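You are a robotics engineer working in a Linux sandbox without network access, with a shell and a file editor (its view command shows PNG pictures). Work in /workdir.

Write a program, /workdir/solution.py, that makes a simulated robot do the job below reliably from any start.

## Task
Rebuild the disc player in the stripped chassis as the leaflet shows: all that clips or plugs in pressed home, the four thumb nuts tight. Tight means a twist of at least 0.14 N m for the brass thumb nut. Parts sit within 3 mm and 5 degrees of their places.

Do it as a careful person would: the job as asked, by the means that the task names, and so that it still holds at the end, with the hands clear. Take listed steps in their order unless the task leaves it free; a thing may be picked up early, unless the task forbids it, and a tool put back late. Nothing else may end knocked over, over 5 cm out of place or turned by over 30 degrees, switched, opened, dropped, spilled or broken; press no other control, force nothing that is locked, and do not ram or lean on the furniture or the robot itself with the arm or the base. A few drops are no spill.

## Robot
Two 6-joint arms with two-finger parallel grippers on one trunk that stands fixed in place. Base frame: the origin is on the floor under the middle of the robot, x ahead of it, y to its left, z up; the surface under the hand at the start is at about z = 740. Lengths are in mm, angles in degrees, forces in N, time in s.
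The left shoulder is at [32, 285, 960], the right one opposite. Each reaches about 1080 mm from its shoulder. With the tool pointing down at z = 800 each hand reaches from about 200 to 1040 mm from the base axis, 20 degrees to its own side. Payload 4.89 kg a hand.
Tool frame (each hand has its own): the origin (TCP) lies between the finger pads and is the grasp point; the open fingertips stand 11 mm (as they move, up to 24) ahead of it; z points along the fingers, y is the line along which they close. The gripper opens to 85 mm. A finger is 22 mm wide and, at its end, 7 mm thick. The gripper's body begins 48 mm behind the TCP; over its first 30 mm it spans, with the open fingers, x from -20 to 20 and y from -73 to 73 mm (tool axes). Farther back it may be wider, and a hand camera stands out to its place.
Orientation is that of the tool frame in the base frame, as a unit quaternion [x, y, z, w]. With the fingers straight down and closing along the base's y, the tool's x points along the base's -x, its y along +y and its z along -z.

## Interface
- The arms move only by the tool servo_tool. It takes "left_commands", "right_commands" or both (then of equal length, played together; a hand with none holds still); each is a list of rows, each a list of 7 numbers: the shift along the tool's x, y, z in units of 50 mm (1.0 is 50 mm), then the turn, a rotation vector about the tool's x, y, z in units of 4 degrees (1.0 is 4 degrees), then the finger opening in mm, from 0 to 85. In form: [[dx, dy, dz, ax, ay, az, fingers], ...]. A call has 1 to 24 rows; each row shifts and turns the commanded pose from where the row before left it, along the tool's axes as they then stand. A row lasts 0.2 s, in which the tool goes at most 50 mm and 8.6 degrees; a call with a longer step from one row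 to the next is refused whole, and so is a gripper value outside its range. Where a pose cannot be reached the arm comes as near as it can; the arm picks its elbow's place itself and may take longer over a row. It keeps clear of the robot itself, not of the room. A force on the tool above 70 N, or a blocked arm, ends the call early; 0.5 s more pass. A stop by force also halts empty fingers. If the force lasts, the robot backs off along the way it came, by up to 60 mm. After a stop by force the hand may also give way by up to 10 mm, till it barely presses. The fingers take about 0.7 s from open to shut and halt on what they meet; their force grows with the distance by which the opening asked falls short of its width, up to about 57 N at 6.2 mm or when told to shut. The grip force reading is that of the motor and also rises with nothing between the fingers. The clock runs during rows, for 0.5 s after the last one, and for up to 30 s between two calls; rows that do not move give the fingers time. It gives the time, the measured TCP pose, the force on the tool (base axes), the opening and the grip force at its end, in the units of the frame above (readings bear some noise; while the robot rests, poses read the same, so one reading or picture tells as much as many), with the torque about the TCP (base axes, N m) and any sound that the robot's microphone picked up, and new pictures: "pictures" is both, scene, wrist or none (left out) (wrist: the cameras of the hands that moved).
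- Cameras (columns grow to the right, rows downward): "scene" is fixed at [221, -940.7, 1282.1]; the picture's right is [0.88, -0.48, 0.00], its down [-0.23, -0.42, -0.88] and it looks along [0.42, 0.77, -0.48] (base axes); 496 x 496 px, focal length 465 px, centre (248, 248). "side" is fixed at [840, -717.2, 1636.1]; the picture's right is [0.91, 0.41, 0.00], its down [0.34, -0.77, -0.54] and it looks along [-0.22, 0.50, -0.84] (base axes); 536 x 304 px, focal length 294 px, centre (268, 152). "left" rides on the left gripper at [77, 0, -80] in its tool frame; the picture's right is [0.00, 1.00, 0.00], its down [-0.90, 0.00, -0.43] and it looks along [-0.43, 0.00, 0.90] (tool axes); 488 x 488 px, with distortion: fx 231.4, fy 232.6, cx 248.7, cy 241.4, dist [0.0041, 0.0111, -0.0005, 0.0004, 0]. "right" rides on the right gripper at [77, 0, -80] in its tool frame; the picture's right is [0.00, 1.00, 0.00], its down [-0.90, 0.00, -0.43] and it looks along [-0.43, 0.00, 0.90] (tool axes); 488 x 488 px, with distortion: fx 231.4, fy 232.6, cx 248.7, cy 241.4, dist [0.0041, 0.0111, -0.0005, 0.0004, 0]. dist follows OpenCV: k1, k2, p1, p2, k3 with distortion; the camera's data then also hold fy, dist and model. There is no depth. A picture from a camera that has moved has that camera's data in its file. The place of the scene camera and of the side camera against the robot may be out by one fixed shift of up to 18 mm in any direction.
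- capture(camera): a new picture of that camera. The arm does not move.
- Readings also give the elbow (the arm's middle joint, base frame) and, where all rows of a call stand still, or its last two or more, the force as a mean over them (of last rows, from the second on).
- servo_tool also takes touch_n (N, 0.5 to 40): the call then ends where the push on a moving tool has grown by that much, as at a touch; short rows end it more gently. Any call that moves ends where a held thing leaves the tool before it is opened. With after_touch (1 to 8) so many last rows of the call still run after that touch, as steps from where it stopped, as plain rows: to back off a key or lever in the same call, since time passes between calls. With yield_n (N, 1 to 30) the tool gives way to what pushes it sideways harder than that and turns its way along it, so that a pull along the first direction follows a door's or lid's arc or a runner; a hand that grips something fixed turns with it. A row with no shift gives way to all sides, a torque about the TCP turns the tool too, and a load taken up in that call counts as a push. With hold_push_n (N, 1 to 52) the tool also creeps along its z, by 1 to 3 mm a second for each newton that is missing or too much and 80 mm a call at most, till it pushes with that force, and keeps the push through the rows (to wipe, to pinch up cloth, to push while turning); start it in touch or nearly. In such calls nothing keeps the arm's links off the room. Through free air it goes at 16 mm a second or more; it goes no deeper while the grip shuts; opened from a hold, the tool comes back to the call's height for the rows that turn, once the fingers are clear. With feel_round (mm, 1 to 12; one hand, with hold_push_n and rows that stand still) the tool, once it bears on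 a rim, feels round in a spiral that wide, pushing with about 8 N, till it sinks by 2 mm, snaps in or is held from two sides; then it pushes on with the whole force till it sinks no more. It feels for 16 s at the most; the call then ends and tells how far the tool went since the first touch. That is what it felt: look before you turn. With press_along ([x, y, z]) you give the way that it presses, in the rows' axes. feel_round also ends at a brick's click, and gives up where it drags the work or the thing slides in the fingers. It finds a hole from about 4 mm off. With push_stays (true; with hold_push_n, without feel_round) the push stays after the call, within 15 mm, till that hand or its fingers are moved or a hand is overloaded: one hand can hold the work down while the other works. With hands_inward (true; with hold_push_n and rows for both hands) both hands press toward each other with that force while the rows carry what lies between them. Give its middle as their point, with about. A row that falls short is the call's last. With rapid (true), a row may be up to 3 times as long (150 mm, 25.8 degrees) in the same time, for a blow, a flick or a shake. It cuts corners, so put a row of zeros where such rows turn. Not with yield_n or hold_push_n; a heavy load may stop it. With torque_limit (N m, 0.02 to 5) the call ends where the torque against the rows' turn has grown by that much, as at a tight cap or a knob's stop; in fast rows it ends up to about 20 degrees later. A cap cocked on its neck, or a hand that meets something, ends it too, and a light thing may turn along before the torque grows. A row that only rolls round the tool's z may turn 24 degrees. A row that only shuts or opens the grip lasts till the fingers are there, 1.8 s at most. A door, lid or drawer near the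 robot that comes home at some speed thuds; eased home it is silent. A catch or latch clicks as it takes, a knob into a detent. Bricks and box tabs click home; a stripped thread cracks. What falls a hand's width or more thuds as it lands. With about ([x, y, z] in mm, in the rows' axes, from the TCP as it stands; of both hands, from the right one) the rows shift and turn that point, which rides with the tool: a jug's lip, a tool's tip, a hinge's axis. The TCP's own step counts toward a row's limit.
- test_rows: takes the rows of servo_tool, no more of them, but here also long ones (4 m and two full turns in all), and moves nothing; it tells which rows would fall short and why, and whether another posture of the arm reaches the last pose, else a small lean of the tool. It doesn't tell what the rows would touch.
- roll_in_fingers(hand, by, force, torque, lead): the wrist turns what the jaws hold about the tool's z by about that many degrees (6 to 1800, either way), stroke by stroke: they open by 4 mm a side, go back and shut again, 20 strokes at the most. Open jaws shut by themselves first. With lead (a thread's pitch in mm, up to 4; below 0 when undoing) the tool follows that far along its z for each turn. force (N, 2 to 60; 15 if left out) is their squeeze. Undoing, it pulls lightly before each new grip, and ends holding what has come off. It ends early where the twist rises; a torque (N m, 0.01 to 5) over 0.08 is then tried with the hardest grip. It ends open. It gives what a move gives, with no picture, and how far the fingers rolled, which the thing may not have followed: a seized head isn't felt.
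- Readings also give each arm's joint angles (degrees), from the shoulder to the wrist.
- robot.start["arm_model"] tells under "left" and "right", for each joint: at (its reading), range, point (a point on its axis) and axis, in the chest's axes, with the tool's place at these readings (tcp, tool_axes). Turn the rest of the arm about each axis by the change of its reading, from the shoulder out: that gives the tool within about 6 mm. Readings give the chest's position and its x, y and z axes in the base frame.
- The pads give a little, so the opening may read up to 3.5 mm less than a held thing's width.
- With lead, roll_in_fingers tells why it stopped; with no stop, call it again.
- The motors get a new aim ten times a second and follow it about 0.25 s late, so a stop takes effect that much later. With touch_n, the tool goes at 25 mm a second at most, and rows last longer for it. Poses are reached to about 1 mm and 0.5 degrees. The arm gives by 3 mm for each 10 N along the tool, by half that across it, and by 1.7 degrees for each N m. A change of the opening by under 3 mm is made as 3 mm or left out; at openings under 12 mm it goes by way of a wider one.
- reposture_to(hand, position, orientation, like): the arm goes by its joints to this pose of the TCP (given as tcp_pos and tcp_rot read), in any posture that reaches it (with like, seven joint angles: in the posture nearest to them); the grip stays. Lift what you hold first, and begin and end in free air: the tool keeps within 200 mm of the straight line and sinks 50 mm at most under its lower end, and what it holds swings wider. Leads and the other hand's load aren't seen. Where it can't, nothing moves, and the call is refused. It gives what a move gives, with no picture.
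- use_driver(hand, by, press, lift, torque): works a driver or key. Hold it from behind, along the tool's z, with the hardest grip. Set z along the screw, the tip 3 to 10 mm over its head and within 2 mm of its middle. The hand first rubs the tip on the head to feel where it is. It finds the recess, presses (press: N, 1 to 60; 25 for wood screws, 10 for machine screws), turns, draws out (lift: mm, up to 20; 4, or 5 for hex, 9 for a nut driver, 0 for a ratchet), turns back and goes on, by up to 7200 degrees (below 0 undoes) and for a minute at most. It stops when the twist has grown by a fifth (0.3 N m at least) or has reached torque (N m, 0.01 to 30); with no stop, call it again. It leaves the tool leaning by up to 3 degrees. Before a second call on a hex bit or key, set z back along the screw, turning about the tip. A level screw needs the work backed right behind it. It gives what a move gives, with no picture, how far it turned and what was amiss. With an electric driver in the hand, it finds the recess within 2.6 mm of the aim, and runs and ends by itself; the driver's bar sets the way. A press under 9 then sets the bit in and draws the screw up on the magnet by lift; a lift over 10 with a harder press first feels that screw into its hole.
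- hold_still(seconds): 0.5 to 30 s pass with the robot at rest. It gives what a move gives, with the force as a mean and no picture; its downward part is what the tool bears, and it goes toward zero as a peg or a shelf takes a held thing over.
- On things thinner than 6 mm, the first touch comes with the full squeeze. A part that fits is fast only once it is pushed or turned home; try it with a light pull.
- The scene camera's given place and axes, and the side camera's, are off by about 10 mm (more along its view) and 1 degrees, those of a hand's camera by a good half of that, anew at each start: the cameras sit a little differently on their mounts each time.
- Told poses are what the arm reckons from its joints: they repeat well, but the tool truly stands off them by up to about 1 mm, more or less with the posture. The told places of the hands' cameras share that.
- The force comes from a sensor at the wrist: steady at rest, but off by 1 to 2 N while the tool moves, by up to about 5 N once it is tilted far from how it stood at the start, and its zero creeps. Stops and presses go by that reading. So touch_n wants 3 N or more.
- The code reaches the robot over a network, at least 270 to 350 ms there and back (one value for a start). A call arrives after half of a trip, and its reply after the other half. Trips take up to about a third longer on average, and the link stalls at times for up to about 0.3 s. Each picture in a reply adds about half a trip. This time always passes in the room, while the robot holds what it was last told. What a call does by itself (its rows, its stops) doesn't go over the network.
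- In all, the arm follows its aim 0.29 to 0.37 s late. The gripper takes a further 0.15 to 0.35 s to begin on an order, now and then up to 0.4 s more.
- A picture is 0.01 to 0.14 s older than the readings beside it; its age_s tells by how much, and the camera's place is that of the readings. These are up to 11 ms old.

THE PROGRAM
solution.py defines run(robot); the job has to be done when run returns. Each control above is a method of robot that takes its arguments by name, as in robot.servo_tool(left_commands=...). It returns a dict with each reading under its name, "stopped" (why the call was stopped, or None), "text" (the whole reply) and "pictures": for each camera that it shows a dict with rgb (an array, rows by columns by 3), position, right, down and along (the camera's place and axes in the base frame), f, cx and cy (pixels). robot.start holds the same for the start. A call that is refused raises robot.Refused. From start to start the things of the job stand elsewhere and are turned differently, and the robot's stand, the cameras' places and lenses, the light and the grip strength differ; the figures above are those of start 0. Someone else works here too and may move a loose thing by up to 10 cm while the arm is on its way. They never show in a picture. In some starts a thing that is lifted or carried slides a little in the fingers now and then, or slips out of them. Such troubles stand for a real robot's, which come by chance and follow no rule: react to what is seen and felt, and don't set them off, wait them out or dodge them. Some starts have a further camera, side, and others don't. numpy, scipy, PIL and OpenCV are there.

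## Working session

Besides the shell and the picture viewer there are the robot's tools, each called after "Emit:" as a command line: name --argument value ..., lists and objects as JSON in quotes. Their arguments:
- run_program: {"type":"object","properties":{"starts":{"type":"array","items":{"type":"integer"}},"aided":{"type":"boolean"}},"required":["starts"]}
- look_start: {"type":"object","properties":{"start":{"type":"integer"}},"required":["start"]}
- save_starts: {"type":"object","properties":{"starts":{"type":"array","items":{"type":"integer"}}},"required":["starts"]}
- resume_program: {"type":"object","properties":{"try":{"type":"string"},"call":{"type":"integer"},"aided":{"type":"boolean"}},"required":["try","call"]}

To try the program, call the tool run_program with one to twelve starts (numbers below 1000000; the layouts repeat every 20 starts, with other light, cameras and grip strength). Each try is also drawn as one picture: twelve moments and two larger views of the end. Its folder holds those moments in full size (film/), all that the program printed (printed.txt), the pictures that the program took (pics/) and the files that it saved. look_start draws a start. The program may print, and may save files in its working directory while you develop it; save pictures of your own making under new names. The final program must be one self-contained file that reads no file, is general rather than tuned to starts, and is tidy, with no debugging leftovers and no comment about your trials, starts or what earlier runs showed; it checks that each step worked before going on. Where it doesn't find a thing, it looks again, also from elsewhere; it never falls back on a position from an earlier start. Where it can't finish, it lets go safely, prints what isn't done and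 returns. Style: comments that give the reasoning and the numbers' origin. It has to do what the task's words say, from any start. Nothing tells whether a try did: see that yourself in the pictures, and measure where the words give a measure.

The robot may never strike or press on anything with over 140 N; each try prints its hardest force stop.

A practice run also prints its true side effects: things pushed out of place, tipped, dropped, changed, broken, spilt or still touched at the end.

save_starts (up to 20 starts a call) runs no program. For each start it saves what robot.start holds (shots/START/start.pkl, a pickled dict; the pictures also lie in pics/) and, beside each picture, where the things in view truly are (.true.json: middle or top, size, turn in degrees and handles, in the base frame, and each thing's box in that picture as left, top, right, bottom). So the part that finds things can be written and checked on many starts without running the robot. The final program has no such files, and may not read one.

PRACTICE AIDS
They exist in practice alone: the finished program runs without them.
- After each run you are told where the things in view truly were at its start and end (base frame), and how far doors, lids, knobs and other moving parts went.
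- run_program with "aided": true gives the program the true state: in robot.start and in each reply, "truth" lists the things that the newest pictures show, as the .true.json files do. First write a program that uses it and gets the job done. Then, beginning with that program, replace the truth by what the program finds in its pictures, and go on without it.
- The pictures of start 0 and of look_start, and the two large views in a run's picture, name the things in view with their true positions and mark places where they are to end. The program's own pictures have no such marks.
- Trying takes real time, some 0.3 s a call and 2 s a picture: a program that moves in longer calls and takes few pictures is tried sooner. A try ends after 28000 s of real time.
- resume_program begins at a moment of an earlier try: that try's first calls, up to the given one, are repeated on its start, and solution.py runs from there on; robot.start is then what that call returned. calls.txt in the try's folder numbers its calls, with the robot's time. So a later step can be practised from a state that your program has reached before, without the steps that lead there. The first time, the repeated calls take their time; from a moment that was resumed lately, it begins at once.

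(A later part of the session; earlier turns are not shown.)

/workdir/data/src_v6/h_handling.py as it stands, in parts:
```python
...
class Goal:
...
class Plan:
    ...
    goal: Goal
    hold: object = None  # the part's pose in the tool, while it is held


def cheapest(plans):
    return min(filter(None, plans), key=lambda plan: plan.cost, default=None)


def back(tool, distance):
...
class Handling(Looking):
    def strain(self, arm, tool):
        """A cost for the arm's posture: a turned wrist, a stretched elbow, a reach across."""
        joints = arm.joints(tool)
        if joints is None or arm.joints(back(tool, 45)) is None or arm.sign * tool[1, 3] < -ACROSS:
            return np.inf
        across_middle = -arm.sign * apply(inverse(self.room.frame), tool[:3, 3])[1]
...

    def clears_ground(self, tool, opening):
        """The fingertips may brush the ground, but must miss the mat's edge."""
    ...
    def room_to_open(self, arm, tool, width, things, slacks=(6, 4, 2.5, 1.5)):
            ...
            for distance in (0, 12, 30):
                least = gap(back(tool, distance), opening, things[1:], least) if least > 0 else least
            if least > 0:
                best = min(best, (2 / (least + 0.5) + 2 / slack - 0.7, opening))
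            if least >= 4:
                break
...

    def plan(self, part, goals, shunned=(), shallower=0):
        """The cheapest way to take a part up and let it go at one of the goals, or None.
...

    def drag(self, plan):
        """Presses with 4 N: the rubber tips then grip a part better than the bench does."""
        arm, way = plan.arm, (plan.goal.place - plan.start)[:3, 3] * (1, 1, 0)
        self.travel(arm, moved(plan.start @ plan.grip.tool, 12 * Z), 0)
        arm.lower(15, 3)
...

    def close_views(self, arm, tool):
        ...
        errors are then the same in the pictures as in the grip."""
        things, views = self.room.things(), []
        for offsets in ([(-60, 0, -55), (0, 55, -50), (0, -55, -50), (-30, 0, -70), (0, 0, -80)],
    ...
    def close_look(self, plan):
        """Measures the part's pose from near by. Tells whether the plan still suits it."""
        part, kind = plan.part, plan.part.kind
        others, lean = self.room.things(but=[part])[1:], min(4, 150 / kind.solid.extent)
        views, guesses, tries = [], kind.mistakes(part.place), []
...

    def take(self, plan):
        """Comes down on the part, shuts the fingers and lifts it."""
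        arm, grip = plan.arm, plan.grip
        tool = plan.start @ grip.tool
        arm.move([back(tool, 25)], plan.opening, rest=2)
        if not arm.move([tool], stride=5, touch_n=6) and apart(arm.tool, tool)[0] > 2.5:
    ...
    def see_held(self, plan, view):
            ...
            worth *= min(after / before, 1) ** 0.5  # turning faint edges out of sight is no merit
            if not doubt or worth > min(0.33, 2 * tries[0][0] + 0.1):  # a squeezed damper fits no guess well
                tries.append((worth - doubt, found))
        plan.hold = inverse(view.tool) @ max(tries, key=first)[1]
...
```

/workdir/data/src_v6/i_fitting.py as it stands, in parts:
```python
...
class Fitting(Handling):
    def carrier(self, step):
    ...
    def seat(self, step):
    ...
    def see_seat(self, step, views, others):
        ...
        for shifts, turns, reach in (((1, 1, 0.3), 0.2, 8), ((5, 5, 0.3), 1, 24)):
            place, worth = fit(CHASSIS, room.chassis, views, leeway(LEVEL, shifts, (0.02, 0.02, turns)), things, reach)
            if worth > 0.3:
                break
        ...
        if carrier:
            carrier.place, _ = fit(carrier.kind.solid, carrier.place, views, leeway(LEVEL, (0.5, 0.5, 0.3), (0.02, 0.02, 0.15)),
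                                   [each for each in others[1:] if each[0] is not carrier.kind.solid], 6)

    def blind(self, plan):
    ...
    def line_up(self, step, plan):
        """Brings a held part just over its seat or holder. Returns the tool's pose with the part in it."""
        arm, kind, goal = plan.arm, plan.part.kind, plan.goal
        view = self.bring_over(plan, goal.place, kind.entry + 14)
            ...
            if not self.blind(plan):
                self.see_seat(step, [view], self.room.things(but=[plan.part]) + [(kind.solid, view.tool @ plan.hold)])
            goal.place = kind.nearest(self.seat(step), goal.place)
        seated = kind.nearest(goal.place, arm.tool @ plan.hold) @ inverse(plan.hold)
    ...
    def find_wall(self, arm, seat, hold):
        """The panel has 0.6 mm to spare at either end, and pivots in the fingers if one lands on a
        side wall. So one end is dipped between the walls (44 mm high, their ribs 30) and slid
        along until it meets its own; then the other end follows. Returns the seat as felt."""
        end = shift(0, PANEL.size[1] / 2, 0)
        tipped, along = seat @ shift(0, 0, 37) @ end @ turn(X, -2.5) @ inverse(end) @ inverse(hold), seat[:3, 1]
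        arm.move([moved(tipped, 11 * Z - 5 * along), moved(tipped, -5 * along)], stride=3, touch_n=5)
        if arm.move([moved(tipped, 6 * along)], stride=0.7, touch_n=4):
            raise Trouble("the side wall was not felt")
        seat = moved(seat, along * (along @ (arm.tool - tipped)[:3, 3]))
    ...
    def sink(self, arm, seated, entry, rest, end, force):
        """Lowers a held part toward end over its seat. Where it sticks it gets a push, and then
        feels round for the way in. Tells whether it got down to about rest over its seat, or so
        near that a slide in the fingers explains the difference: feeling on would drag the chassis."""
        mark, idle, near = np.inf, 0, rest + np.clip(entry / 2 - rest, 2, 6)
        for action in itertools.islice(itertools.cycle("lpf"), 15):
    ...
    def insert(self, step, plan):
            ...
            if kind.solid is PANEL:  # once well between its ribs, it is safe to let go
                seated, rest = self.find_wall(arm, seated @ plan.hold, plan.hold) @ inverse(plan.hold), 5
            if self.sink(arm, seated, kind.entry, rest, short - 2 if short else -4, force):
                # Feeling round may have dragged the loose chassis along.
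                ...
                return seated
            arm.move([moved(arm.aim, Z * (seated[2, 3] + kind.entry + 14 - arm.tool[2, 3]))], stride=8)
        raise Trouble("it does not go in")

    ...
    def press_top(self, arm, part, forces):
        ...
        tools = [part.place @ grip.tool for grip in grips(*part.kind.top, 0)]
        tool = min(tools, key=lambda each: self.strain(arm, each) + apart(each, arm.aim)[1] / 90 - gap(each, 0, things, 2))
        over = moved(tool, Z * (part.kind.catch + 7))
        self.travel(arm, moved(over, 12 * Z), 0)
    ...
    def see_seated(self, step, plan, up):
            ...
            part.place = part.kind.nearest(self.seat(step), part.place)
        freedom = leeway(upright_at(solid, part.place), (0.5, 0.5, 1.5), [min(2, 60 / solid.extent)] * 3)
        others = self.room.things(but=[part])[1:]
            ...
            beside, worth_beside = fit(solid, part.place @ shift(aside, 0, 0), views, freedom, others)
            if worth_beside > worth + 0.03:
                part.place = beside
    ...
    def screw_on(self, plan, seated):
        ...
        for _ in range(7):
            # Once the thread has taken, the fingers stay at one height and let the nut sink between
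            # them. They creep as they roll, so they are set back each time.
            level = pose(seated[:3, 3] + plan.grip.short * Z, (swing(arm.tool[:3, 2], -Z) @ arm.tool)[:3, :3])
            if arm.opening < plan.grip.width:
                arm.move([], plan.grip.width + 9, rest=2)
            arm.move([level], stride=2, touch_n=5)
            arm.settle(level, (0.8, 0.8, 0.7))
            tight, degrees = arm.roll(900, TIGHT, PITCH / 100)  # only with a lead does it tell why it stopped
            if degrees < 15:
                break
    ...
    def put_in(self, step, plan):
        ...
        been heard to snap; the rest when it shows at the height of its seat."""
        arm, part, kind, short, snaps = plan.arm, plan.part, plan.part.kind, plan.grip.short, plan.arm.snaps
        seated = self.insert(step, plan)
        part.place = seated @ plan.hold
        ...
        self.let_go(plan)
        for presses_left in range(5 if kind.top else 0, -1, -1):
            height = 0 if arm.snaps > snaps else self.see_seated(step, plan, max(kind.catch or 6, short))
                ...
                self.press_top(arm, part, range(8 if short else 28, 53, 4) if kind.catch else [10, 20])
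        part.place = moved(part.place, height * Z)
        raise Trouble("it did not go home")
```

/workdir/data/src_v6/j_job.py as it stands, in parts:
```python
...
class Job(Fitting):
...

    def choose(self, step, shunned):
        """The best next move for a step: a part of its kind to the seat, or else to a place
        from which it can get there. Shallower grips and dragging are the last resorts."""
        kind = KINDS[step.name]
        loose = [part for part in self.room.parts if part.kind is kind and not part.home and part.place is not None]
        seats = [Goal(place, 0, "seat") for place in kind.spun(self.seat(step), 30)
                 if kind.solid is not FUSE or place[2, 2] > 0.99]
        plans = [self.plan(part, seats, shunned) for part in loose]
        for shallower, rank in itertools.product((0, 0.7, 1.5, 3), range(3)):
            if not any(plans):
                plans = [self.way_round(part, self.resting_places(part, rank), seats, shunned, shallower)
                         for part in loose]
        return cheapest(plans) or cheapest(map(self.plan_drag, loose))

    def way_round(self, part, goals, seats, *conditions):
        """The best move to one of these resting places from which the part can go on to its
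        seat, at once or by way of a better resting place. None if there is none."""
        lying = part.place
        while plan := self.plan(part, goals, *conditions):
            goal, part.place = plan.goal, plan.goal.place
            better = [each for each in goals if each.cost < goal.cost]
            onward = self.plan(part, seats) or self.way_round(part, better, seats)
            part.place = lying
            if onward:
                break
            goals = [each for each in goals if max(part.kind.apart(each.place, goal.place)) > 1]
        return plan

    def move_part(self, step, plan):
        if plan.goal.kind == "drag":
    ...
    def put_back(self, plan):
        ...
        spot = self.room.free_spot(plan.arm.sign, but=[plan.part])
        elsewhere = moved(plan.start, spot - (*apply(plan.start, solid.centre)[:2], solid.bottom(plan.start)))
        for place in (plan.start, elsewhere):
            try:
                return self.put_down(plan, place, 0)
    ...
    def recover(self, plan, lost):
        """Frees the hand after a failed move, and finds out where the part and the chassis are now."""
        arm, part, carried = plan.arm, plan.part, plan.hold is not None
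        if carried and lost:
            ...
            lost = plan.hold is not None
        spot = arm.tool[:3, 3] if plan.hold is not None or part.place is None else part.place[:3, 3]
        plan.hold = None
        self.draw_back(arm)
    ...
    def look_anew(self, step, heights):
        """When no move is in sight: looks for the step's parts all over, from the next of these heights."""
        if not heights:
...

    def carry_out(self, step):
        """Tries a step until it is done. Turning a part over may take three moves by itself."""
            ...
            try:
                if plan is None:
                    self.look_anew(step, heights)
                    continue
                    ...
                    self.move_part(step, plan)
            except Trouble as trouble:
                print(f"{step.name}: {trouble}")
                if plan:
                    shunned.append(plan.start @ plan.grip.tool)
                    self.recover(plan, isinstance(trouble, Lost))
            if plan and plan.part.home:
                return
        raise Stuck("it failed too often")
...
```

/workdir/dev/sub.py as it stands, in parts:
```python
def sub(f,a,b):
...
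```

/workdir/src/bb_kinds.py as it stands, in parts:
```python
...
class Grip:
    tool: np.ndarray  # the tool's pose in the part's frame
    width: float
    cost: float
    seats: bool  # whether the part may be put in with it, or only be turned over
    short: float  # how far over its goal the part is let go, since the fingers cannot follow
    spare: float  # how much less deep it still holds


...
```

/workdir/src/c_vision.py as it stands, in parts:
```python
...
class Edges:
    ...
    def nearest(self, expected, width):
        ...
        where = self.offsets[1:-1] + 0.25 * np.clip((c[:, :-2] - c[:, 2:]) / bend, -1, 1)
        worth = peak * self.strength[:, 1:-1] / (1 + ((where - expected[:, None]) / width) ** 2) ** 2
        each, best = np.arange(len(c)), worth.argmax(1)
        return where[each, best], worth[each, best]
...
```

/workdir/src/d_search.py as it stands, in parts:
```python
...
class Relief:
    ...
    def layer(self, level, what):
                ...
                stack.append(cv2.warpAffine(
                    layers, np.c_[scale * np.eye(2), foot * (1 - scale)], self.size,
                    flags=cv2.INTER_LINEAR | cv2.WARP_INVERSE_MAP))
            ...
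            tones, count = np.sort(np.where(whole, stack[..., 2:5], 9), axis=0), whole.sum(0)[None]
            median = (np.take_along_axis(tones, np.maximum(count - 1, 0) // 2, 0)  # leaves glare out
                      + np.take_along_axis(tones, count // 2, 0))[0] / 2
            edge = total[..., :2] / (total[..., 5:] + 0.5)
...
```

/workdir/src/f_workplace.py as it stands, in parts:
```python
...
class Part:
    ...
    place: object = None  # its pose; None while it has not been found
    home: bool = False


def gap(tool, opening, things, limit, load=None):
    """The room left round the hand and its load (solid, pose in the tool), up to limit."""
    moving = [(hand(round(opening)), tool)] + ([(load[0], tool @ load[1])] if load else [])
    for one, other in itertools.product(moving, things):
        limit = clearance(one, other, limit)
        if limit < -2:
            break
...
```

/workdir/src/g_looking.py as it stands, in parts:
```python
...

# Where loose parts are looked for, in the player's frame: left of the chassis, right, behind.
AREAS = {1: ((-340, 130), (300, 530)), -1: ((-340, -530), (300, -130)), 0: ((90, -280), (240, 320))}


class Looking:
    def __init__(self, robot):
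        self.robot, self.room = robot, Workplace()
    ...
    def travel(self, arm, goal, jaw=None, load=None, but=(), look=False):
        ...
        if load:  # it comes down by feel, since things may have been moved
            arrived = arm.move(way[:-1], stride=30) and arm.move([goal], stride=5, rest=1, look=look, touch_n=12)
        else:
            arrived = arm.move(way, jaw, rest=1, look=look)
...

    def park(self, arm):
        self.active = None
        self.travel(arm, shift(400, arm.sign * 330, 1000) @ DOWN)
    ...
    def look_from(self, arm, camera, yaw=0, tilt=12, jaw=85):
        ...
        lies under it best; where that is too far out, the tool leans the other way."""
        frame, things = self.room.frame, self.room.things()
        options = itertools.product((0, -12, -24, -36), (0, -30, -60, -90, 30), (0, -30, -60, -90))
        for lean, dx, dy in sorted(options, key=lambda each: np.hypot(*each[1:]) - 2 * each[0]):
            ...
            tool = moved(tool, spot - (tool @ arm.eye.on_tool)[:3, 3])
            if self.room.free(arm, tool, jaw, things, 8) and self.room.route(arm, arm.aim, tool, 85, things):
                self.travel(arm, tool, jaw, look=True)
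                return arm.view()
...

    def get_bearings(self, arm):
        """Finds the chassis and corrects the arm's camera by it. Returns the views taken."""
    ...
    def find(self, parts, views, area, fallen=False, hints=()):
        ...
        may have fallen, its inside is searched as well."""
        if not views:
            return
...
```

```bash
cd /workdir && cat > /tmp/t3.py <<'E'
exec(open('/workdir/dev/sub.py').read())
sub('d','foot * (1 - scale)], self.size,','foot * (1 - scale) + self.RIM], self.size,')
sub('c','''        worth = peak * self.strength[:, 1:-1] / (1 + ((where - expected[:, None]) / width) ** 2) ** 2
''','''        miss = (where - expected[:, None]) / width
        worth = peak * self.strength[:, 1:-1] / (1 + miss ** 2) ** 2
''')
sub('d','''            median = (np.take_along_axis(tones, np.maximum(count - 1, 0) // 2, 0)  # leaves glare out
''','''            # The median of the views' tones leaves glare out.
            median = (np.take_along_axis(tones, np.maximum(count - 1, 0) // 2, 0)
''')

sub('g','''# Where loose parts are looked for, in the player's frame: left of the chassis, right, behind.
AREAS = {1: ((-340, 130), (300, 530)), -1: ((-340, -530), (300, -130)), 0: ((90, -280), (240, 320))}


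class Looking:
''','''# Where loose parts are looked for, in the player's frame: left of the chassis, right, behind.
AREAS = {1: ((-340, 130), (300, 530)), -1: ((-340, -530), (300, -130)), 0: ((90, -280), (240, 320))}


class Looking:
''')
sub('g','''            arrived = arm.move(way[:-1], stride=30) and arm.move([goal], stride=5, rest=1, look=look, touch_n=12)
''','''            arrived = (arm.move(way[:-1], stride=30)
                       and arm.move([goal], stride=5, rest=1, look=look, touch_n=12))
''')
sub('g','''    def park(self, arm):
''','''    def can_go(self, arm, tool, jaw, room):
        """Whether the empty hand has a way to this pose, and so much room round it there."""
        things = self.room.things()
        return (self.room.free(arm, tool, jaw, things, room)
                and self.room.route(arm, arm.aim, tool, jaw, things) is not None)

    def park(self, arm):
''')
sub('g','''        frame, things = self.room.frame, self.room.things()
''','''        frame = self.room.frame
''')
sub('g','''            if self.room.free(arm, tool, jaw, things, 8) and self.room.route(arm, arm.aim, tool, 85, things):
''','''            if self.can_go(arm, tool, jaw, 8):
''')
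between('g','''    def get_bearings''',None,'''    def look_at(self, arm, point, offsets, height=200, tilt=12):
        """Views from a height over the mat, at these level offsets from a point."""
        x, y, _ = apply(inverse(self.room.frame), point)
        views = [self.look_from(arm, (x + dx, y + dy, height), tilt=tilt) for dx, dy in offsets]
        return [view for view in views if view]

    def get_bearings(self, arm):
        """Finds the chassis and corrects the arm's camera by it. Returns the views taken."""
        start = self.robot.start
        views = [View(start["pictures"][arm.side], arm.eye, start[arm.side + "_opening"])]
        for x, y in ((590, 60), (500, 0), (680, 0), (590, 200)):  # where both arms can work
            self.travel(arm, shift(x, arm.sign * y, BENCH + 300) @ DOWN, 85, look=True)
            views.append(arm.view())
            find_fingers(arm.eye, views[-2:])
            frame, worth = find_chassis(views[-1:])
            if worth > 0.24:  # a chassis scores over 0.3
                break
        else:
            raise Trouble("the chassis was not found")
        self.room.frame = self.room.chassis = frame
        for x, y, yaw, tilt, jaw in ((-90, 20, 0, 0, 60), (-20, 160, -75, 0, 25),
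                                     (0, -30, 75, 0, 85), (-140, 120, 0, -12, 85)):
            views.append(self.look_from(arm, (x, arm.sign * y, 200), arm.sign * yaw, tilt, jaw))
        views = [view for view in views[1:] if view]
        self.room.frame = self.room.chassis = calibrate(arm.eye, views, frame)[0]
        find_cast(arm.eye, views, self.room.frame)
        return views

    def overview(self, arm, place):
        """Two views of a place from in front and above."""
        return self.look_at(arm, place[:3, 3], [(-110, -110), (-110, 110)], tilt=0)

    def see_chassis(self, arm):
        """Finds the chassis anew from above, in case it has been shifted."""
        room = self.room
        views = self.look_at(arm, room.chassis[:3, 3], [(-60, -60), (-60, 60)], 260)
        parts = [(part.kind.solid, inverse(room.chassis) @ part.place)
                 for part in room.parts if part.home]
        for guess in (room.chassis, find_chassis(views)[0]) if views else ():
            place, worth = fit_chassis(guess, views, (14, 6), parts)
            if worth > 0.3:
                room.move_chassis(place)
                break

    def sweep(self, arm, height=220, offset=0):
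        """Views that show each spot on an arm's side of the bench from two places or more."""
        stations = [(-240, 270), (-100, 270), (40, 270), (110, 120 + 40 * arm.sign), (180, 270),
                    (180, 400), (40, 400), (-100, 400), (-240, 400)]
        return self.look_at(arm, self.room.frame[:3, 3],
                            [(x + offset, arm.sign * (y - offset)) for x, y in stations], height)

    def find(self, parts, views, area, fallen=False, hints=()):
        """Looks for these parts in an area of the player's frame and near the hinted poses, and
        notes those that show. For the bench the chassis is blanked out of the pictures; if they
        may have fallen, its inside is searched as well."""
        if not views:
            return
        room, hiders = self.room, [(LEAFLET, self.room.frame @ self.room.leaflet)]
        ways = [(Relief(views, room.frame, area, hiders + [(CHASSIS, room.chassis)]), on_the_bench)]
        if fallen:
            ways.append((Relief(views, room.frame, area, hiders), in_the_chassis))
        for kind in KINDS.values():
            wanted = [part for part in missing(parts) if part.kind is kind]
            if not wanted:
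                continue
            things = [each for each in room.things() if each[0] not in (GROUND, FURNITURE)]
            covers = [each for each in things if each[0] is not HOLDERS]
            lists = [candidates(kind, [*kind.rests, *kind.falls * fallen], relief,
                                stances(kind, relief, relief.heights(covers)), len(wanted) + 8)
                     for relief, stances in ways]
            spots = filter(None, itertools.chain([hints], *itertools.zip_longest(*lists)))
            found = search(kind, len(wanted), spots, views, things)
            for part, (_, place) in zip(wanted, sorted(found, key=first, reverse=True)):
                part.place = place

    def look_round(self, parts, point, hints=()):
        """Looks for these parts within 130 mm of a point: a thing is moved by 100 mm at most."""
        x, y, _ = apply(inverse(self.room.frame), point)
        views = self.look_at(self.arms[1 if y > 0 else -1], point,
                             [(-70, -35), (-70, 35), (50, 60), (50, -60)])
        self.find(parts, views, ((x - 130, y - 130), (x + 130, y + 130)), True, hints)

    def look_again(self, parts, height):
        """Looks for these parts all over the bench, from other places than the survey's."""
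        for side, arm in self.arms.items():
            if missing(parts):
                self.find(parts, self.sweep(arm, height, 35), AREAS[side], True)
        for x, y in ((130, 130), (130, -90), (0, 90), (0, -90), (-190, 0)):
            if missing(parts):
                self.look_round(parts, apply(self.room.frame, (x, y, 0)))

    def survey(self):
        """Finds the chassis, the leaflet and the loose parts."""
        room, swept = self.room, {0: []}
        self.park(self.arms[-1])
        for side, arm in self.arms.items():
            swept[0] += self.get_bearings(arm)
            swept[side] = self.sweep(arm)
        for side in self.arms:  # a sweep's rear and inner views show what is behind the chassis
            for view in swept[side]:
                x, y, _ = apply(inverse(room.frame), view.camera[:3, 3])
                if x - side * y / 2 > -130:
                    swept[0].append(view)
        leaflet, worth = find_leaflet(swept[0], room.frame)
        if worth > 0.4:
            room.leaflet = inverse(room.frame) @ leaflet
        for side in (0, 1, -1):
            expected = [part for part in room.parts if part.kind.side == side]
            self.find(expected, swept[side], AREAS[side])
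        for side in (1, -1):
            if missing(room.parts):
                self.find(room.parts, swept[side], AREAS[side])
''')
sub('g','''class Looking:
''','''def missing(parts):
    return [part for part in parts if part.place is None]


class Looking:
''')

sub('h','''        if joints is None or arm.joints(back(tool, 45)) is None or arm.sign * tool[1, 3] < -ACROSS:
''','''        if joints is None or arm.joints(back(tool, 45)) is None or arm.sign * tool[1, 3] < -ACROSS:
''')
sub('h','''                least = gap(back(tool, distance), opening, things[1:], least) if least > 0 else least
''','''                if least > 0:
                    least = gap(back(tool, distance), opening, things[1:], least)
''')
between('h','''    def plan(self''','''    def drag(self''','''    def ways(self, part, goals, shunned, shallower):
        """Every arm, grip and start with which a part might be taken to the goals if nothing were
        in the way. Each comes with its least cost in all, its cost so far, and that of each goal."""
        starts = part.kind.spun(part.place, 7.5 if shallower else 15, self.room.frame[:3, 0])
        for grip in part.kind.grips:
            grip = replace(grip, tool=back(grip.tool, shallower))
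            wanted = [goal for goal in goals if (grip.seats or goal.kind != "seat")
                      and (goal.place @ grip.tool)[2, 2] < STEEPEST]
            if not wanted or shallower > grip.spare:
                continue
            takes = [(start, tool) for start, tool in zip(starts, starts @ grip.tool)
                     if tool[2, 2] < STEEPEST
                     and all(self.clears_ground(tool, grip.width + more) for more in (0, 3))]
            for arm in self.arms.values() if takes else ():
                ends = sorted(((goal.cost + self.strain(arm, goal.place @ grip.tool), goal)
                               for goal in wanted), key=first)
                for start, tool in takes:
                    failures = sum(apart(tool, each)[1] < 20 for each in shunned)
                    cost = self.strain(arm, tool) + grip.cost + 2 * failures
                    yield cost + ends[0][0], cost, arm, grip, start, ends

    def plan(self, part, goals, shunned=(), shallower=0):
        """The cheapest way to take a part up and let it go at one of the goals, or None.
        Tool poses like the shunned ones have failed before, and cost more."""
        things, best, least = self.room.things(but=[part]), None, np.inf

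        @functools.cache
        def leaving(arm, grip, goal):
            tool = moved(goal.place @ grip.tool, grip.short * Z)
            return self.room_to_open(arm, tool, grip.width, things, (2,))[0]

        for way in sorted(self.ways(part, goals, shunned, shallower), key=first):
            bound, cost, arm, grip, start, ends = way
            if bound >= least:
                break
            tight, opening = self.room_to_open(arm, start @ grip.tool, grip.width, things)
            for end, goal in ends:
                if cost + tight + end >= least:
                    break
                total = cost + tight + end + leaving(arm, grip, goal)
                if total < least:
                    best, least = Plan(total, part, arm, grip, start, opening, goal), total
        return best

    def resting_places(self, part, rank=0):
        """Goals for a part that cannot go from where it lies to its seat: upright, which for
        the tuner is in its holder, or failing that any way up on a free piece of the mat."""
        kind, goals = part.kind, []
        if kind.solid is TUNER:
            holder = self.room.frame @ TUNER_HOLDER
            goals += [Goal(place, 0, "holder") for place in (holder, holder @ HALF_TURN)]
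        for side, (k, (rest, _)) in itertools.product(self.arms, enumerate(kind.rests)):
            if k or kind.solid not in (TUNER, DISPLAY):  # these two cannot stand by themselves
                lying = rest @ pose(-kind.solid.centre)
                lying = moved(lying, -Z * kind.solid.bottom(lying))
                spot = pose(self.room.free_spot(side, [part], rank))
                goals += [Goal(spot @ turn(Z, yaw) @ each, 6 if k else 0, "mat")
                          for yaw in range(0, 360, 30)
                          for each in (kind.spun(lying, 90) if k else [lying])]
        return goals

    def tips_on(self, part, things):
        """The arms and tool poses with which the tips of the shut fingers can rest on a part."""
        solid, lying = part.kind.solid, part.place
        middle, top = apply(lying, solid.centre), apply(lying, solid.creases(1)[0])[:, 2].max()
        lengthwise = lying[:3, solid.size.argmax()] * solid.size.max()
        found = []
        for aside, share, yaw in itertools.product((0, -7, 7), (0, -0.25, 0.25), range(0, 360, 15)):
            x, y, _ = middle + share * lengthwise
            tool = shift(x, y, top + fingertip(0)) @ turn(Z, yaw) @ DOWN @ shift(aside, 0, 0)
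            found += [(arm, tool) for arm in self.arms.values()
                      if self.strain(arm, tool) < 4 and self.room.free(arm, tool, 0, things, 1.5)]
        return found

    def plan_drag(self, part):
        """For a part that no grip suits: a plan to drag it under the tips of the shut fingers to
        where it can be gripped, or at least has more room. None if there is none."""
        solid, lying, things = part.kind.solid, part.place, self.room.things(but=[part])
        touches, goals = self.tips_on(part, things), self.resting_places(part)

        def room(way, things, limit):  # lifted a little, or the ground under it would count
            return min(clearance((solid, moved(lying, way + 2 * Z)), each, limit) for each in things)

        def follows(arm, tool, ways):
            return all(self.room.free(arm, moved(tool, way), 0, things, 1) for way in ways)

        plans, far_fetched = [], 100
        for length, heading in itertools.product((30, 70, 120), range(0, 360, 30)):
            if not heading and any(plan.cost < far_fetched for plan in plans):
                break
            ways = [each * turn(Z, heading)[:3, 0] for each in np.linspace(6, length, length // 10)]
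            if min(room(way, things, 0) for way in ways) < room(0, things, 0) - 0.3:
                continue
            arm, tool = next((each for each in touches if follows(*each, ways)), (None, None))
            goal = Goal(moved(lying, ways[-1]), 0, "drag")
            with part.supposed_at(goal.place):
                onward = arm and self.plan(part, goals)
            gain = room(ways[-1], things[1:], 40) - room(0, things[1:], 40)
            if onward or (arm and gain > 3):
                cost = onward.cost if onward else 2 * far_fetched - gain
                plans.append(Plan(cost, part, arm, Grip(inverse(lying) @ tool), lying, 0, goal))
        return cheapest(plans)

''')
sub('bb','''    width: float
    cost: float
    seats: bool  # whether the part may be put in with it, or only be turned over
    short: float  # how far over its goal the part is let go, since the fingers cannot follow
    spare: float  # how much less deep it still holds
''','''    width: float = 0
    cost: float = 0
    seats: bool = False  # whether the part may be put in with it, or only be turned over
    short: float = 0  # how far over its goal the part is let go, since the fingers cannot follow
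    spare: float = 0  # how much less deep it still holds
''')
sub('f','''    home: bool = False
''','''    home: bool = False

    @contextlib.contextmanager
    def supposed_at(self, place):
        """For planning a move ahead."""
        lying, self.place = self.place, place
        yield
        self.place = lying
''')
between('h','''        things, views = self.room.things(), []''','''        if not views:''','''        views = []
        for offsets in ([(-60, 0, -55), (0, 55, -50), (0, -55, -50), (-30, 0, -70), (0, 0, -80)],
                        [(0, 0, -30), (0, 0, -40)]):
            for jaw, offset in itertools.product((85, 45), offsets):
                if self.can_go(arm, tool @ pose(offset), jaw, 5):
                    self.travel(arm, tool @ pose(offset), jaw, look=True)
                    views.append(arm.view())
                    break
''')
between('h','''        part, kind = plan.part, plan.part.kind
        others, lean''','''    def take(''','''        part, kind, solid = plan.part, plan.part.kind, plan.part.kind.solid
        things, lean = self.room.things(but=[part]), min(4, 150 / solid.extent)
        others, views, guesses, tries = things[1:], [], kind.mistakes(part.place), []
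        if solid is PANEL:  # from over its middle, neither its face nor its ends show
            views = self.overview(plan.arm, part.place)
            guesses = [by_its_buttons(part.place, views, others)]
        views += self.close_views(plan.arm, plan.tool)
        for k, place in enumerate(guesses):
            for reach in (12, 5):
                freedom = leeway(upright_at(solid, place), (1.5, 1.5, 1), [lean] * 3)
                place, worth = fit(solid, place, views, freedom, others, reach)
            score = worth + 0.3 * likeness(solid, place, views, others) - 0.04 * bool(k)
            tries.append((score, worth, place))
        score, worth, place = max(tries, key=first)
        # The last view must show it by itself: it may have been moved since the first.
        if score < 0.3 or fit(solid, place, views[-1:], freedom / 10, others, 4)[1] < 0.17:
            raise Lost("it is not where it was")
        if solid is NUT:
            place = by_its_hole(place, views)
        # Two views give a small part's height and lean less well than the surface under it does.
        # Laid flat, a fit loses up to 0.07 of its worth; over 0.12 if the part really leans.
        flat = kind.settled(place, self.room.frame[2, 3])
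        if flat is not None:
            freedom = leeway(upright_at(solid, flat), (1, 1, 0.15), (0.05, 0.05, lean))
            flat, flat_worth = fit(solid, flat, views, freedom, others, 6)
            place = flat if flat_worth > worth - 0.09 else place
        distance, degrees = kind.apart(place, part.place)
        part.place, plan.start = place, kind.nearest(place, plan.start)
        if distance > 1:
            _, plan.opening = self.room_to_open(plan.arm, plan.tool, plan.grip.width, things)
        return distance < 4 and degrees < 10 and plan.opening is not None

''')
sub('h','''    hold: object = None  # the part's pose in the tool, while it is held
''','''    hold: object = None  # the part's pose in the tool, while it is held

    @property
    def tool(self):
        """The tool's pose as it takes the part."""
        return self.start @ self.grip.tool
''')
sub('h','''        arm, grip = plan.arm, plan.grip
        tool = plan.start @ grip.tool
''','''        arm, grip, tool = plan.arm, plan.grip, plan.tool
''')
sub('h','moved(plan.start @ plan.grip.tool, 12 * Z)','moved(plan.tool, 12 * Z)')
sub('j','shunned.append(plan.start @ plan.grip.tool)','shunned.append(plan.tool)')
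sub('h','''            if not doubt or worth > min(0.33, 2 * tries[0][0] + 0.1):  # a squeezed damper fits no guess well
''','''            # A squeezed damper fits no guess well, so the bar is lower where the first fits badly.
            if not doubt or worth > min(0.33, 2 * tries[0][0] + 0.1):
''')

sub('i','''            place, worth = fit(CHASSIS, room.chassis, views, leeway(LEVEL, shifts, (0.02, 0.02, turns)), things, reach)
''','''            freedom = leeway(LEVEL, shifts, (0.02, 0.02, turns))
            place, worth = fit(CHASSIS, room.chassis, views, freedom, things, reach)
''')
sub('i','''            carrier.place, _ = fit(carrier.kind.solid, carrier.place, views, leeway(LEVEL, (0.5, 0.5, 0.3), (0.02, 0.02, 0.15)),
                                   [each for each in others[1:] if each[0] is not carrier.kind.solid], 6)
''','''            solid, freedom = carrier.kind.solid, leeway(LEVEL, (0.5, 0.5, 0.3), (0.02, 0.02, 0.15))
            things = [each for each in others if each[0] not in (GROUND, solid)]
            carrier.place, _ = fit(solid, carrier.place, views, freedom, things, 6)
''')
sub('i','''        """Brings a held part just over its seat or holder. Returns the tool's pose with the part in it."""
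''','''        """Brings a held part just over its seat or holder. Returns the tool's pose for having the
        part right in it."""
''')
sub('i','''                self.see_seat(step, [view], self.room.things(but=[plan.part]) + [(kind.solid, view.tool @ plan.hold)])
''','''                held = kind.solid, view.tool @ plan.hold
                self.see_seat(step, [view], self.room.things(but=[plan.part]) + [held])
''')
between('i','''        """The panel has 0.6 mm''','''        if arm.move([moved(tipped, 6''','''        """The panel has 0.6 mm to spare at either end, and pivots in the fingers if one lands on
        a side wall. So one end is dipped between the walls (44 mm high, their ribs 30) and slid
        along until it meets its own; then the other end follows. Returns the seat as felt."""
        end, along = shift(0, PANEL.size[1] / 2, 0), seat[:3, 1]
        tipped = seat @ shift(0, 0, 37) @ end @ turn(X, -2.5) @ inverse(end) @ inverse(hold)
        inside = moved(tipped, -5 * along)
        arm.move([moved(inside, 11 * Z), inside], stride=3, touch_n=5)
''')
sub('i','''        feels round for the way in. Tells whether it got down to about rest over its seat, or so
        near that a slide in the fingers explains the difference: feeling on would drag the chassis."""
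''','''        feels round for the way in. Tells whether it got down to about rest over its seat, or so
        near that a slide in the fingers may be the cause: feeling on would drag the chassis."""
''')
sub('i','''                seated, rest = self.find_wall(arm, seated @ plan.hold, plan.hold) @ inverse(plan.hold), 5
''','''                seat = self.find_wall(arm, seated @ plan.hold, plan.hold)
                seated, rest = seat @ inverse(plan.hold), 5
''')
sub('i','''            arm.move([moved(arm.aim, Z * (seated[2, 3] + kind.entry + 14 - arm.tool[2, 3]))], stride=8)
''','''            rise = seated[2, 3] + kind.entry + 14 - arm.tool[2, 3]
            arm.move([moved(arm.aim, rise * Z)], stride=8)
''')
sub('i','''        tool = min(tools, key=lambda each: self.strain(arm, each) + apart(each, arm.aim)[1] / 90 - gap(each, 0, things, 2))
''','''        tool = min(tools, key=lambda each: (self.strain(arm, each) + apart(each, arm.aim)[1] / 90
                                            - gap(each, 0, things, 2)))
''')
between('i','''        freedom = leeway(upright_at(solid, part.place), (0.5''','''            if worth_beside''','''        lean, others = min(2, 60 / solid.extent), self.room.things(but=[part])[1:]
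        freedom = leeway(upright_at(solid, part.place), (0.5, 0.5, 1.5), [lean] * 3)
        place, worth = max((fit(solid, moved(part.place, height * Z), views, freedom, others, 8)
                            for height in np.arange(0, up + 1, 3.0)), key=second)
        # The display and the switch are thin enough to slip down beside their guides.
        for aside in (-6 * X, 6 * X) if solid in (DISPLAY, SWITCH) else ():
            freedom = leeway(pose(solid.centre), (0.7, 0.7, 0.3), (0.3, 4, 1))
            beside, worth_beside = fit(solid, part.place @ pose(aside), views, freedom, others)
''')
between('i','''            # Once the thread has taken''','''            if arm.opening < plan''','''            # Once the thread has taken, the fingers stay at one height and let the nut sink
            # between them. They creep as they roll, so they are set back each time.
            upright = swing(arm.tool[:3, 2], -Z) @ arm.tool
            level = pose(seated[:3, 3] + plan.grip.short * Z, upright[:3, :3])
''')
sub('i','''            tight, degrees = arm.roll(900, TIGHT, PITCH / 100)  # only with a lead does it tell why it stopped
''','''            tight, degrees = arm.roll(900, TIGHT, PITCH / 100)  # with no lead, no stop is told
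''')
between('i','''        arm, part, kind, short, snaps = plan''','''        seated = self.insert''','''        arm, part, kind = plan.arm, plan.part, plan.part.kind
        short, snaps = plan.grip.short, arm.snaps
''')
between('i','''        for presses_left in range''','''        part.place = moved(part.place, height''','''        # Push fits take up to 45 N; what was pressed in the grip goes on from where that ended.
        forces = range(8 if short else 28, 53, 4) if kind.catch else [10, 20]
        for presses_left in range(5 if kind.top else 0, -1, -1):
            highest = max(kind.catch or 6, short)
            height = 0 if arm.snaps > snaps else self.see_seated(step, plan, highest)
            part.home = arm.snaps > snaps if kind.catch else height < 2.5
            if part.home:
                return
            if presses_left:
                self.press_top(arm, part, forces)
''')
between('j','''        kind = KINDS[step.name]''','''    def move_part''','''        kind = KINDS[step.name]
        loose = [part for part in self.loose(step) if part.place is not None]
        seats = [Goal(place, 0, "seat") for place in kind.spun(self.seat(step), 30)
                 if kind.solid is not FUSE or place[2, 2] > 0.99]
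        plans = [self.plan(part, seats, shunned) for part in loose]
        for shallower, rank in itertools.product((0, 0.7, 1.5, 3), range(3)):
            for part in () if any(plans) else loose:
                goals = self.resting_places(part, rank)
                plans.append(self.way_round(part, goals, seats, shunned, shallower))
        return cheapest(plans) or cheapest(map(self.plan_drag, loose))

    def way_round(self, part, goals, seats, *conditions):
        """The best move to one of these resting places from which the part can go on to its
        seat, at once or by way of a better resting place. None if there is none."""
        while plan := self.plan(part, goals, *conditions):
            goal = plan.goal
            better = [each for each in goals if each.cost < goal.cost]
            with part.supposed_at(goal.place):
                if self.plan(part, seats) or self.way_round(part, better, seats):
                    break
            goals = [each for each in goals if max(part.kind.apart(each.place, goal.place)) > 1]
        return plan

''')
sub('j','''    def choose(self''','''    def loose(self, step):
        return [part for part in self.room.parts if part.kind.name == step.name and not part.home]

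    def choose(self''')
sub('j','''        elsewhere = moved(plan.start, spot - (*apply(plan.start, solid.centre)[:2], solid.bottom(plan.start)))
        for place in (plan.start, elsewhere):
''','''        foot = *apply(plan.start, solid.centre)[:2], solid.bottom(plan.start)
        for place in (plan.start, moved(plan.start, spot - foot)):
''')
sub('j','''        """Frees the hand after a failed move, and finds out where the part and the chassis are now."""
''','''        """Frees the hand after a failed move, and sees where the part and the chassis are now."""
''')
sub('j','''        spot = arm.tool[:3, 3] if plan.hold is not None or part.place is None else part.place[:3, 3]
''','''        spot = (arm.tool if plan.hold is not None or part.place is None else part.place)[:3, 3]
''')
between('j','''        """When no move is in sight''','''    def carry_out''','''        """With no move in sight: seeks the step's parts all over, from the next of the heights."""
        if not heights:
            raise Stuck("it was not found, or cannot be taken as it lies")
        for part in self.loose(step):
            part.place = None
        self.look_again(self.loose(step), heights.pop(0))

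    def attempt(self, step, plan):
        """Has a close look at the plan's part, and moves it if the plan still suits."""
        part, kind = plan.part, plan.part.kind
        if kind.solid is PANEL:  # its far ends need the chassis's yaw to 0.2 degrees
            self.see_chassis(plan.arm)
        suits = self.close_look(plan)
        part.home = not kind.catch and max(kind.apart(part.place, self.seat(step))) < 2.5
        if suits and not part.home:
            self.move_part(step, plan)

''')
between('j','''                if plan is None:
''','''            except Trouble as trouble''','''                if plan:
                    self.attempt(step, plan)
                else:
                    self.look_anew(step, heights)
''')
E
python3 /tmp/t3.py; awk 'length>100{print FILENAME": "FNR": "$0}' src/*; grep -n " $" src/*; cat dev/t_plan.py dev/t_surv.py dev/t_fall.py
```

```text
src/h_handling.py: 76:         in the way. Each comes with its least cost in all, its cost so far, and that of each goal."""
src/h_handling.py: 155:             return min(clearance((solid, moved(lying, way + 2 * Z)), each, limit) for each in things)
src/h_handling.py: 253:         plan.hold = shift(0, -(hold @ grip.tool)[1, 3], 0) @ hold  # the pads draw it to their middle
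exec(open('/workdir/dev/rec.py').read())
class Fake: pass
def job_of(n):
    D=pickle.load(open(f'/workdir/data/s{n}.pkl','rb'));c=pickle.load(open(f'/workdir/data/cal{n}.pkl','rb'));r=Fake();r.start=dict(D['start']);r.start['text']=''
    fake=dict(position=[0,0,0],right=[1,0,0],down=[0,1,0],along=[0,0,1]);r.start['pictures']=dict(left=fake,right=fake)
    job=Job(r);R=job.room;R.frame=R.chassis=c['frame']
    for name,s,p in pickle.load(open(f'/workdir/data/det{n}.pkl','rb')):
        f=KINDS[name].settled(p,R.frame[2,3]);next(q for q in R.parts if q.kind.name==name and q.place is None).place=p if f is None else f
    lf=pickle.load(open('/workdir/data/leaf.pkl','rb'));R.leaflet=lf.get(n,R.leaflet)
    R.parts[17].place=R.frame@shift(157,40,0)
    return job
def dry(job,plan):
    R=job.room;arm=plan.arm;K=plan.part.kind;tool=plan.start@plan.grip.tool;hold=inverse(plan.grip.tool);msg=''
    park=shift(400,arm.sign*330,1000)@DOWN;things=R.things();at=park;n=0
    for options in ([(-60, 0, -55), (0, 55, -50), (0, -55, -50), (-30, 0, -70), (0, 0, -80)],[(0, 0, -30), (0, 0, -40)]):
        for o in options:
            spot=tool@shift(*o)
            if R.free(arm,spot,85,things,5) and R.route(arm,at,spot,85,things): at=spot;n+=1;break
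    if n<2: msg+=f'!look{n}'
    over=moved(plan.goal.place,Z*(K.entry+6 if plan.goal.kind!='mat' else plan.grip.short+15))@plan.grip.tool
    if not R.route(arm,moved(tool,20*Z),over,plan.grip.width,R.things([plan.part]),(K.solid,hold)): msg+='!carry'
    plan.part.place=plan.goal.place
    if not R.route(arm,back(moved(plan.goal.place@plan.grip.tool,plan.grip.short*Z),30),park,plan.grip.width+5,R.things()): msg+='!leave'
    return msg
def why(job,part,goals):
    from collections import Counter
    R=job.room;K=part.kind;things=R.things([part]);names={id(v):k for k,v in globals().items() if isinstance(v,Solid)}
    def blk(arm,tool,w,sl):
        if tool[2,2]>=STEEPEST: return None
        if arm.joints(tool) is None or arm.joints(back(tool,45)) is None: return 'reach'
        if not R.reaches(arm,tool) or not R.reaches(arm,back(tool,30)): return 'arm'
        g=[(min(gap(t,o,[th],4) for t,o in ([(moved(tool,1.7*Z),w),(moved(tool,1.7*Z),min(85,w+2*sl))] if th[0] is GROUND else [(back(tool,d),min(85,w+2*sl)) for d in(0,12,30)]))-(th[0] is GROUND),names[id(th[0])]) for th in things];m=min(g)
        return 'ok' if m[0]>=0 else f'{m[1]}{m[0]:.0f}'
    for k,g in enumerate(K.grips):
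        if k%2: continue
        a=Counter(blk(arm,s@gg.tool,g.width,2.5) for arm in [job.arms[1 if (inverse(R.frame)@part.place)[1,3]>0 else -1]] for gg in K.grips[k:k+2] for s in (K.spun(part.place,15) if K.spin is not None else [part.place]));a.pop(None,0)
        b=Counter(blk(arm,moved(o.place@gg.tool,g.short*Z),g.width,2) for arm in [job.arms[1 if (inverse(R.frame)@part.place)[1,3]>0 else -1]] for gg in K.grips[k:k+2] for o in goals if g.seats or o.kind!='seat');b.pop(None,0)
        if a: print('    grip',k//2,dict(a.most_common(5)),'ok' in a,'->',dict(b.most_common(4)))
if __name__=='__main__':
  for n in map(int,sys.argv[1:]):
    job=job_of(n);line='';t0=time.time()
    for step in STEPS:
        chain=[]
        for _ in range(4):
            plan=job.choose(step,())
            if not plan:
                p=next(p for p in job.room.parts if p.kind.name==step.name and not p.home);L=inverse(job.room.frame)@p.place
                if os.environ.get('W'): print('  ',step.name);why(job,p,[Goal(g,0,'seat') for g in p.kind.spun(job.seat(step),30)]+job.resting_places(p))
                chain.append(f'NONE{apply(L,p.kind.solid.centre).round().astype(int).tolist()}z{L[:3,2].round(1).tolist()}'.replace(' ',''));p.place=job.seat(step);p.home=True;break
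            chain.append(f'{plan.arm.side[0]}{gname(plan)}{plan.goal.kind[0]}{plan.cost:.1f}'+dry(job,plan))
            if plan.goal.kind=='seat': plan.part.home=True;break
        if len(chain)>1 or not plan or plan.cost>3 or '!' in chain[0]: line+=f' {step.name.split()[-1][:4] if "board" not in step.name else step.name[:4]}:'+'>'.join(chain)
    print(n-20,f'{time.time()-t0:.0f}s',line,flush=True)
# replays the survey's searches on a run's pictures; compares with the poses that the run had after its survey
exec(open('/workdir/dev/ck.py').read())
_s=search;SC=[]
def search(kind,*a):
    r=_s(kind,*a);SC.extend((round(s,2),kind.name[:5]) for s,_ in r);return r
for run in A:
    n0=int(re.search(r'CHECKPOINT (\d+)',open(f'/workdir/runs/{run}/log.txt').read())[1]);job=job_ck(run,n0);R=job.room;old=[p.place for p in R.parts];SC.clear()
    for p in R.parts: p.place=None
    over=[];swept={};t=time.time()
    for s,h in((1,'left'),(-1,'right')):
        V=run_views(job,run,range(1,48),h);over+=V[:5];swept[s]=[]
        for v in V[5:14]:
            swept[s].append(v);c=apply(inverse(R.frame),v.camera[:3,3])
            if c[0]<-170 and len(swept[s])>3: break
    swept[0]=over+[v for s in(1,-1) for v in swept[s] if apply(inverse(R.frame),v.camera[:3,3])@(1,-s/2,0)>-130]
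    for side in (0,1,-1): job.find([p for p in R.parts if p.kind.side==side],swept[side],AREAS[side])
    bad=[]
    for p in R.parts:
        if p.place is None: bad.append('MISS '+p.kind.name);continue
        d=min(p.kind.apart(p.place,o) for q,o in zip(R.parts,old) if q.kind is p.kind and o is not None)
        if d[0]>3 or d[1]>15: bad.append(f'{p.kind.name} {np.round(d)} at {apply(inverse(R.frame),p.place[:3,3]).round()}')
    print(run,len(swept[1]),len(swept[-1]),f'{time.time()-t:.0f}s',[(float(a),b) for a,b in sorted(SC)[:2]],bad,flush=True)
import sys;A=sys.argv[1:];sys.argv=sys.argv[:1]
exec(open('/workdir/dev/t_plan.py').read())
for n in map(int,A):
    job=job_of(n);R=job.room;rng=np.random.default_rng(n)
    for k,step in enumerate(STEPS):
        part=next(p for p in R.parts if p.kind.name==step.name and not p.home);K=part.kind;S=K.solid
        for j,(rest,_) in enumerate(K.falls):
            p=pose(R.free_spot(K.side or 1,[part],1))@turn(Z,rng.uniform(0,360))@rest@pose(-S.centre);part.place=moved(p,Z*(R.frame[2,3]-S.bottom(p)));o=[];t=time.time()
            for _ in range(5):
                plan=job.choose(step,())
                o.append(plan and f'{plan.arm.side[0]}{gname(plan)}{plan.goal.kind[0]}')
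                if not plan or plan.goal.kind=='seat': break
                part.place=plan.goal.place
            print(n,K.name,j,o,f'{time.time()-t:.0f}s',flush=True)
        part.place=job.seat(step);part.home=True
```

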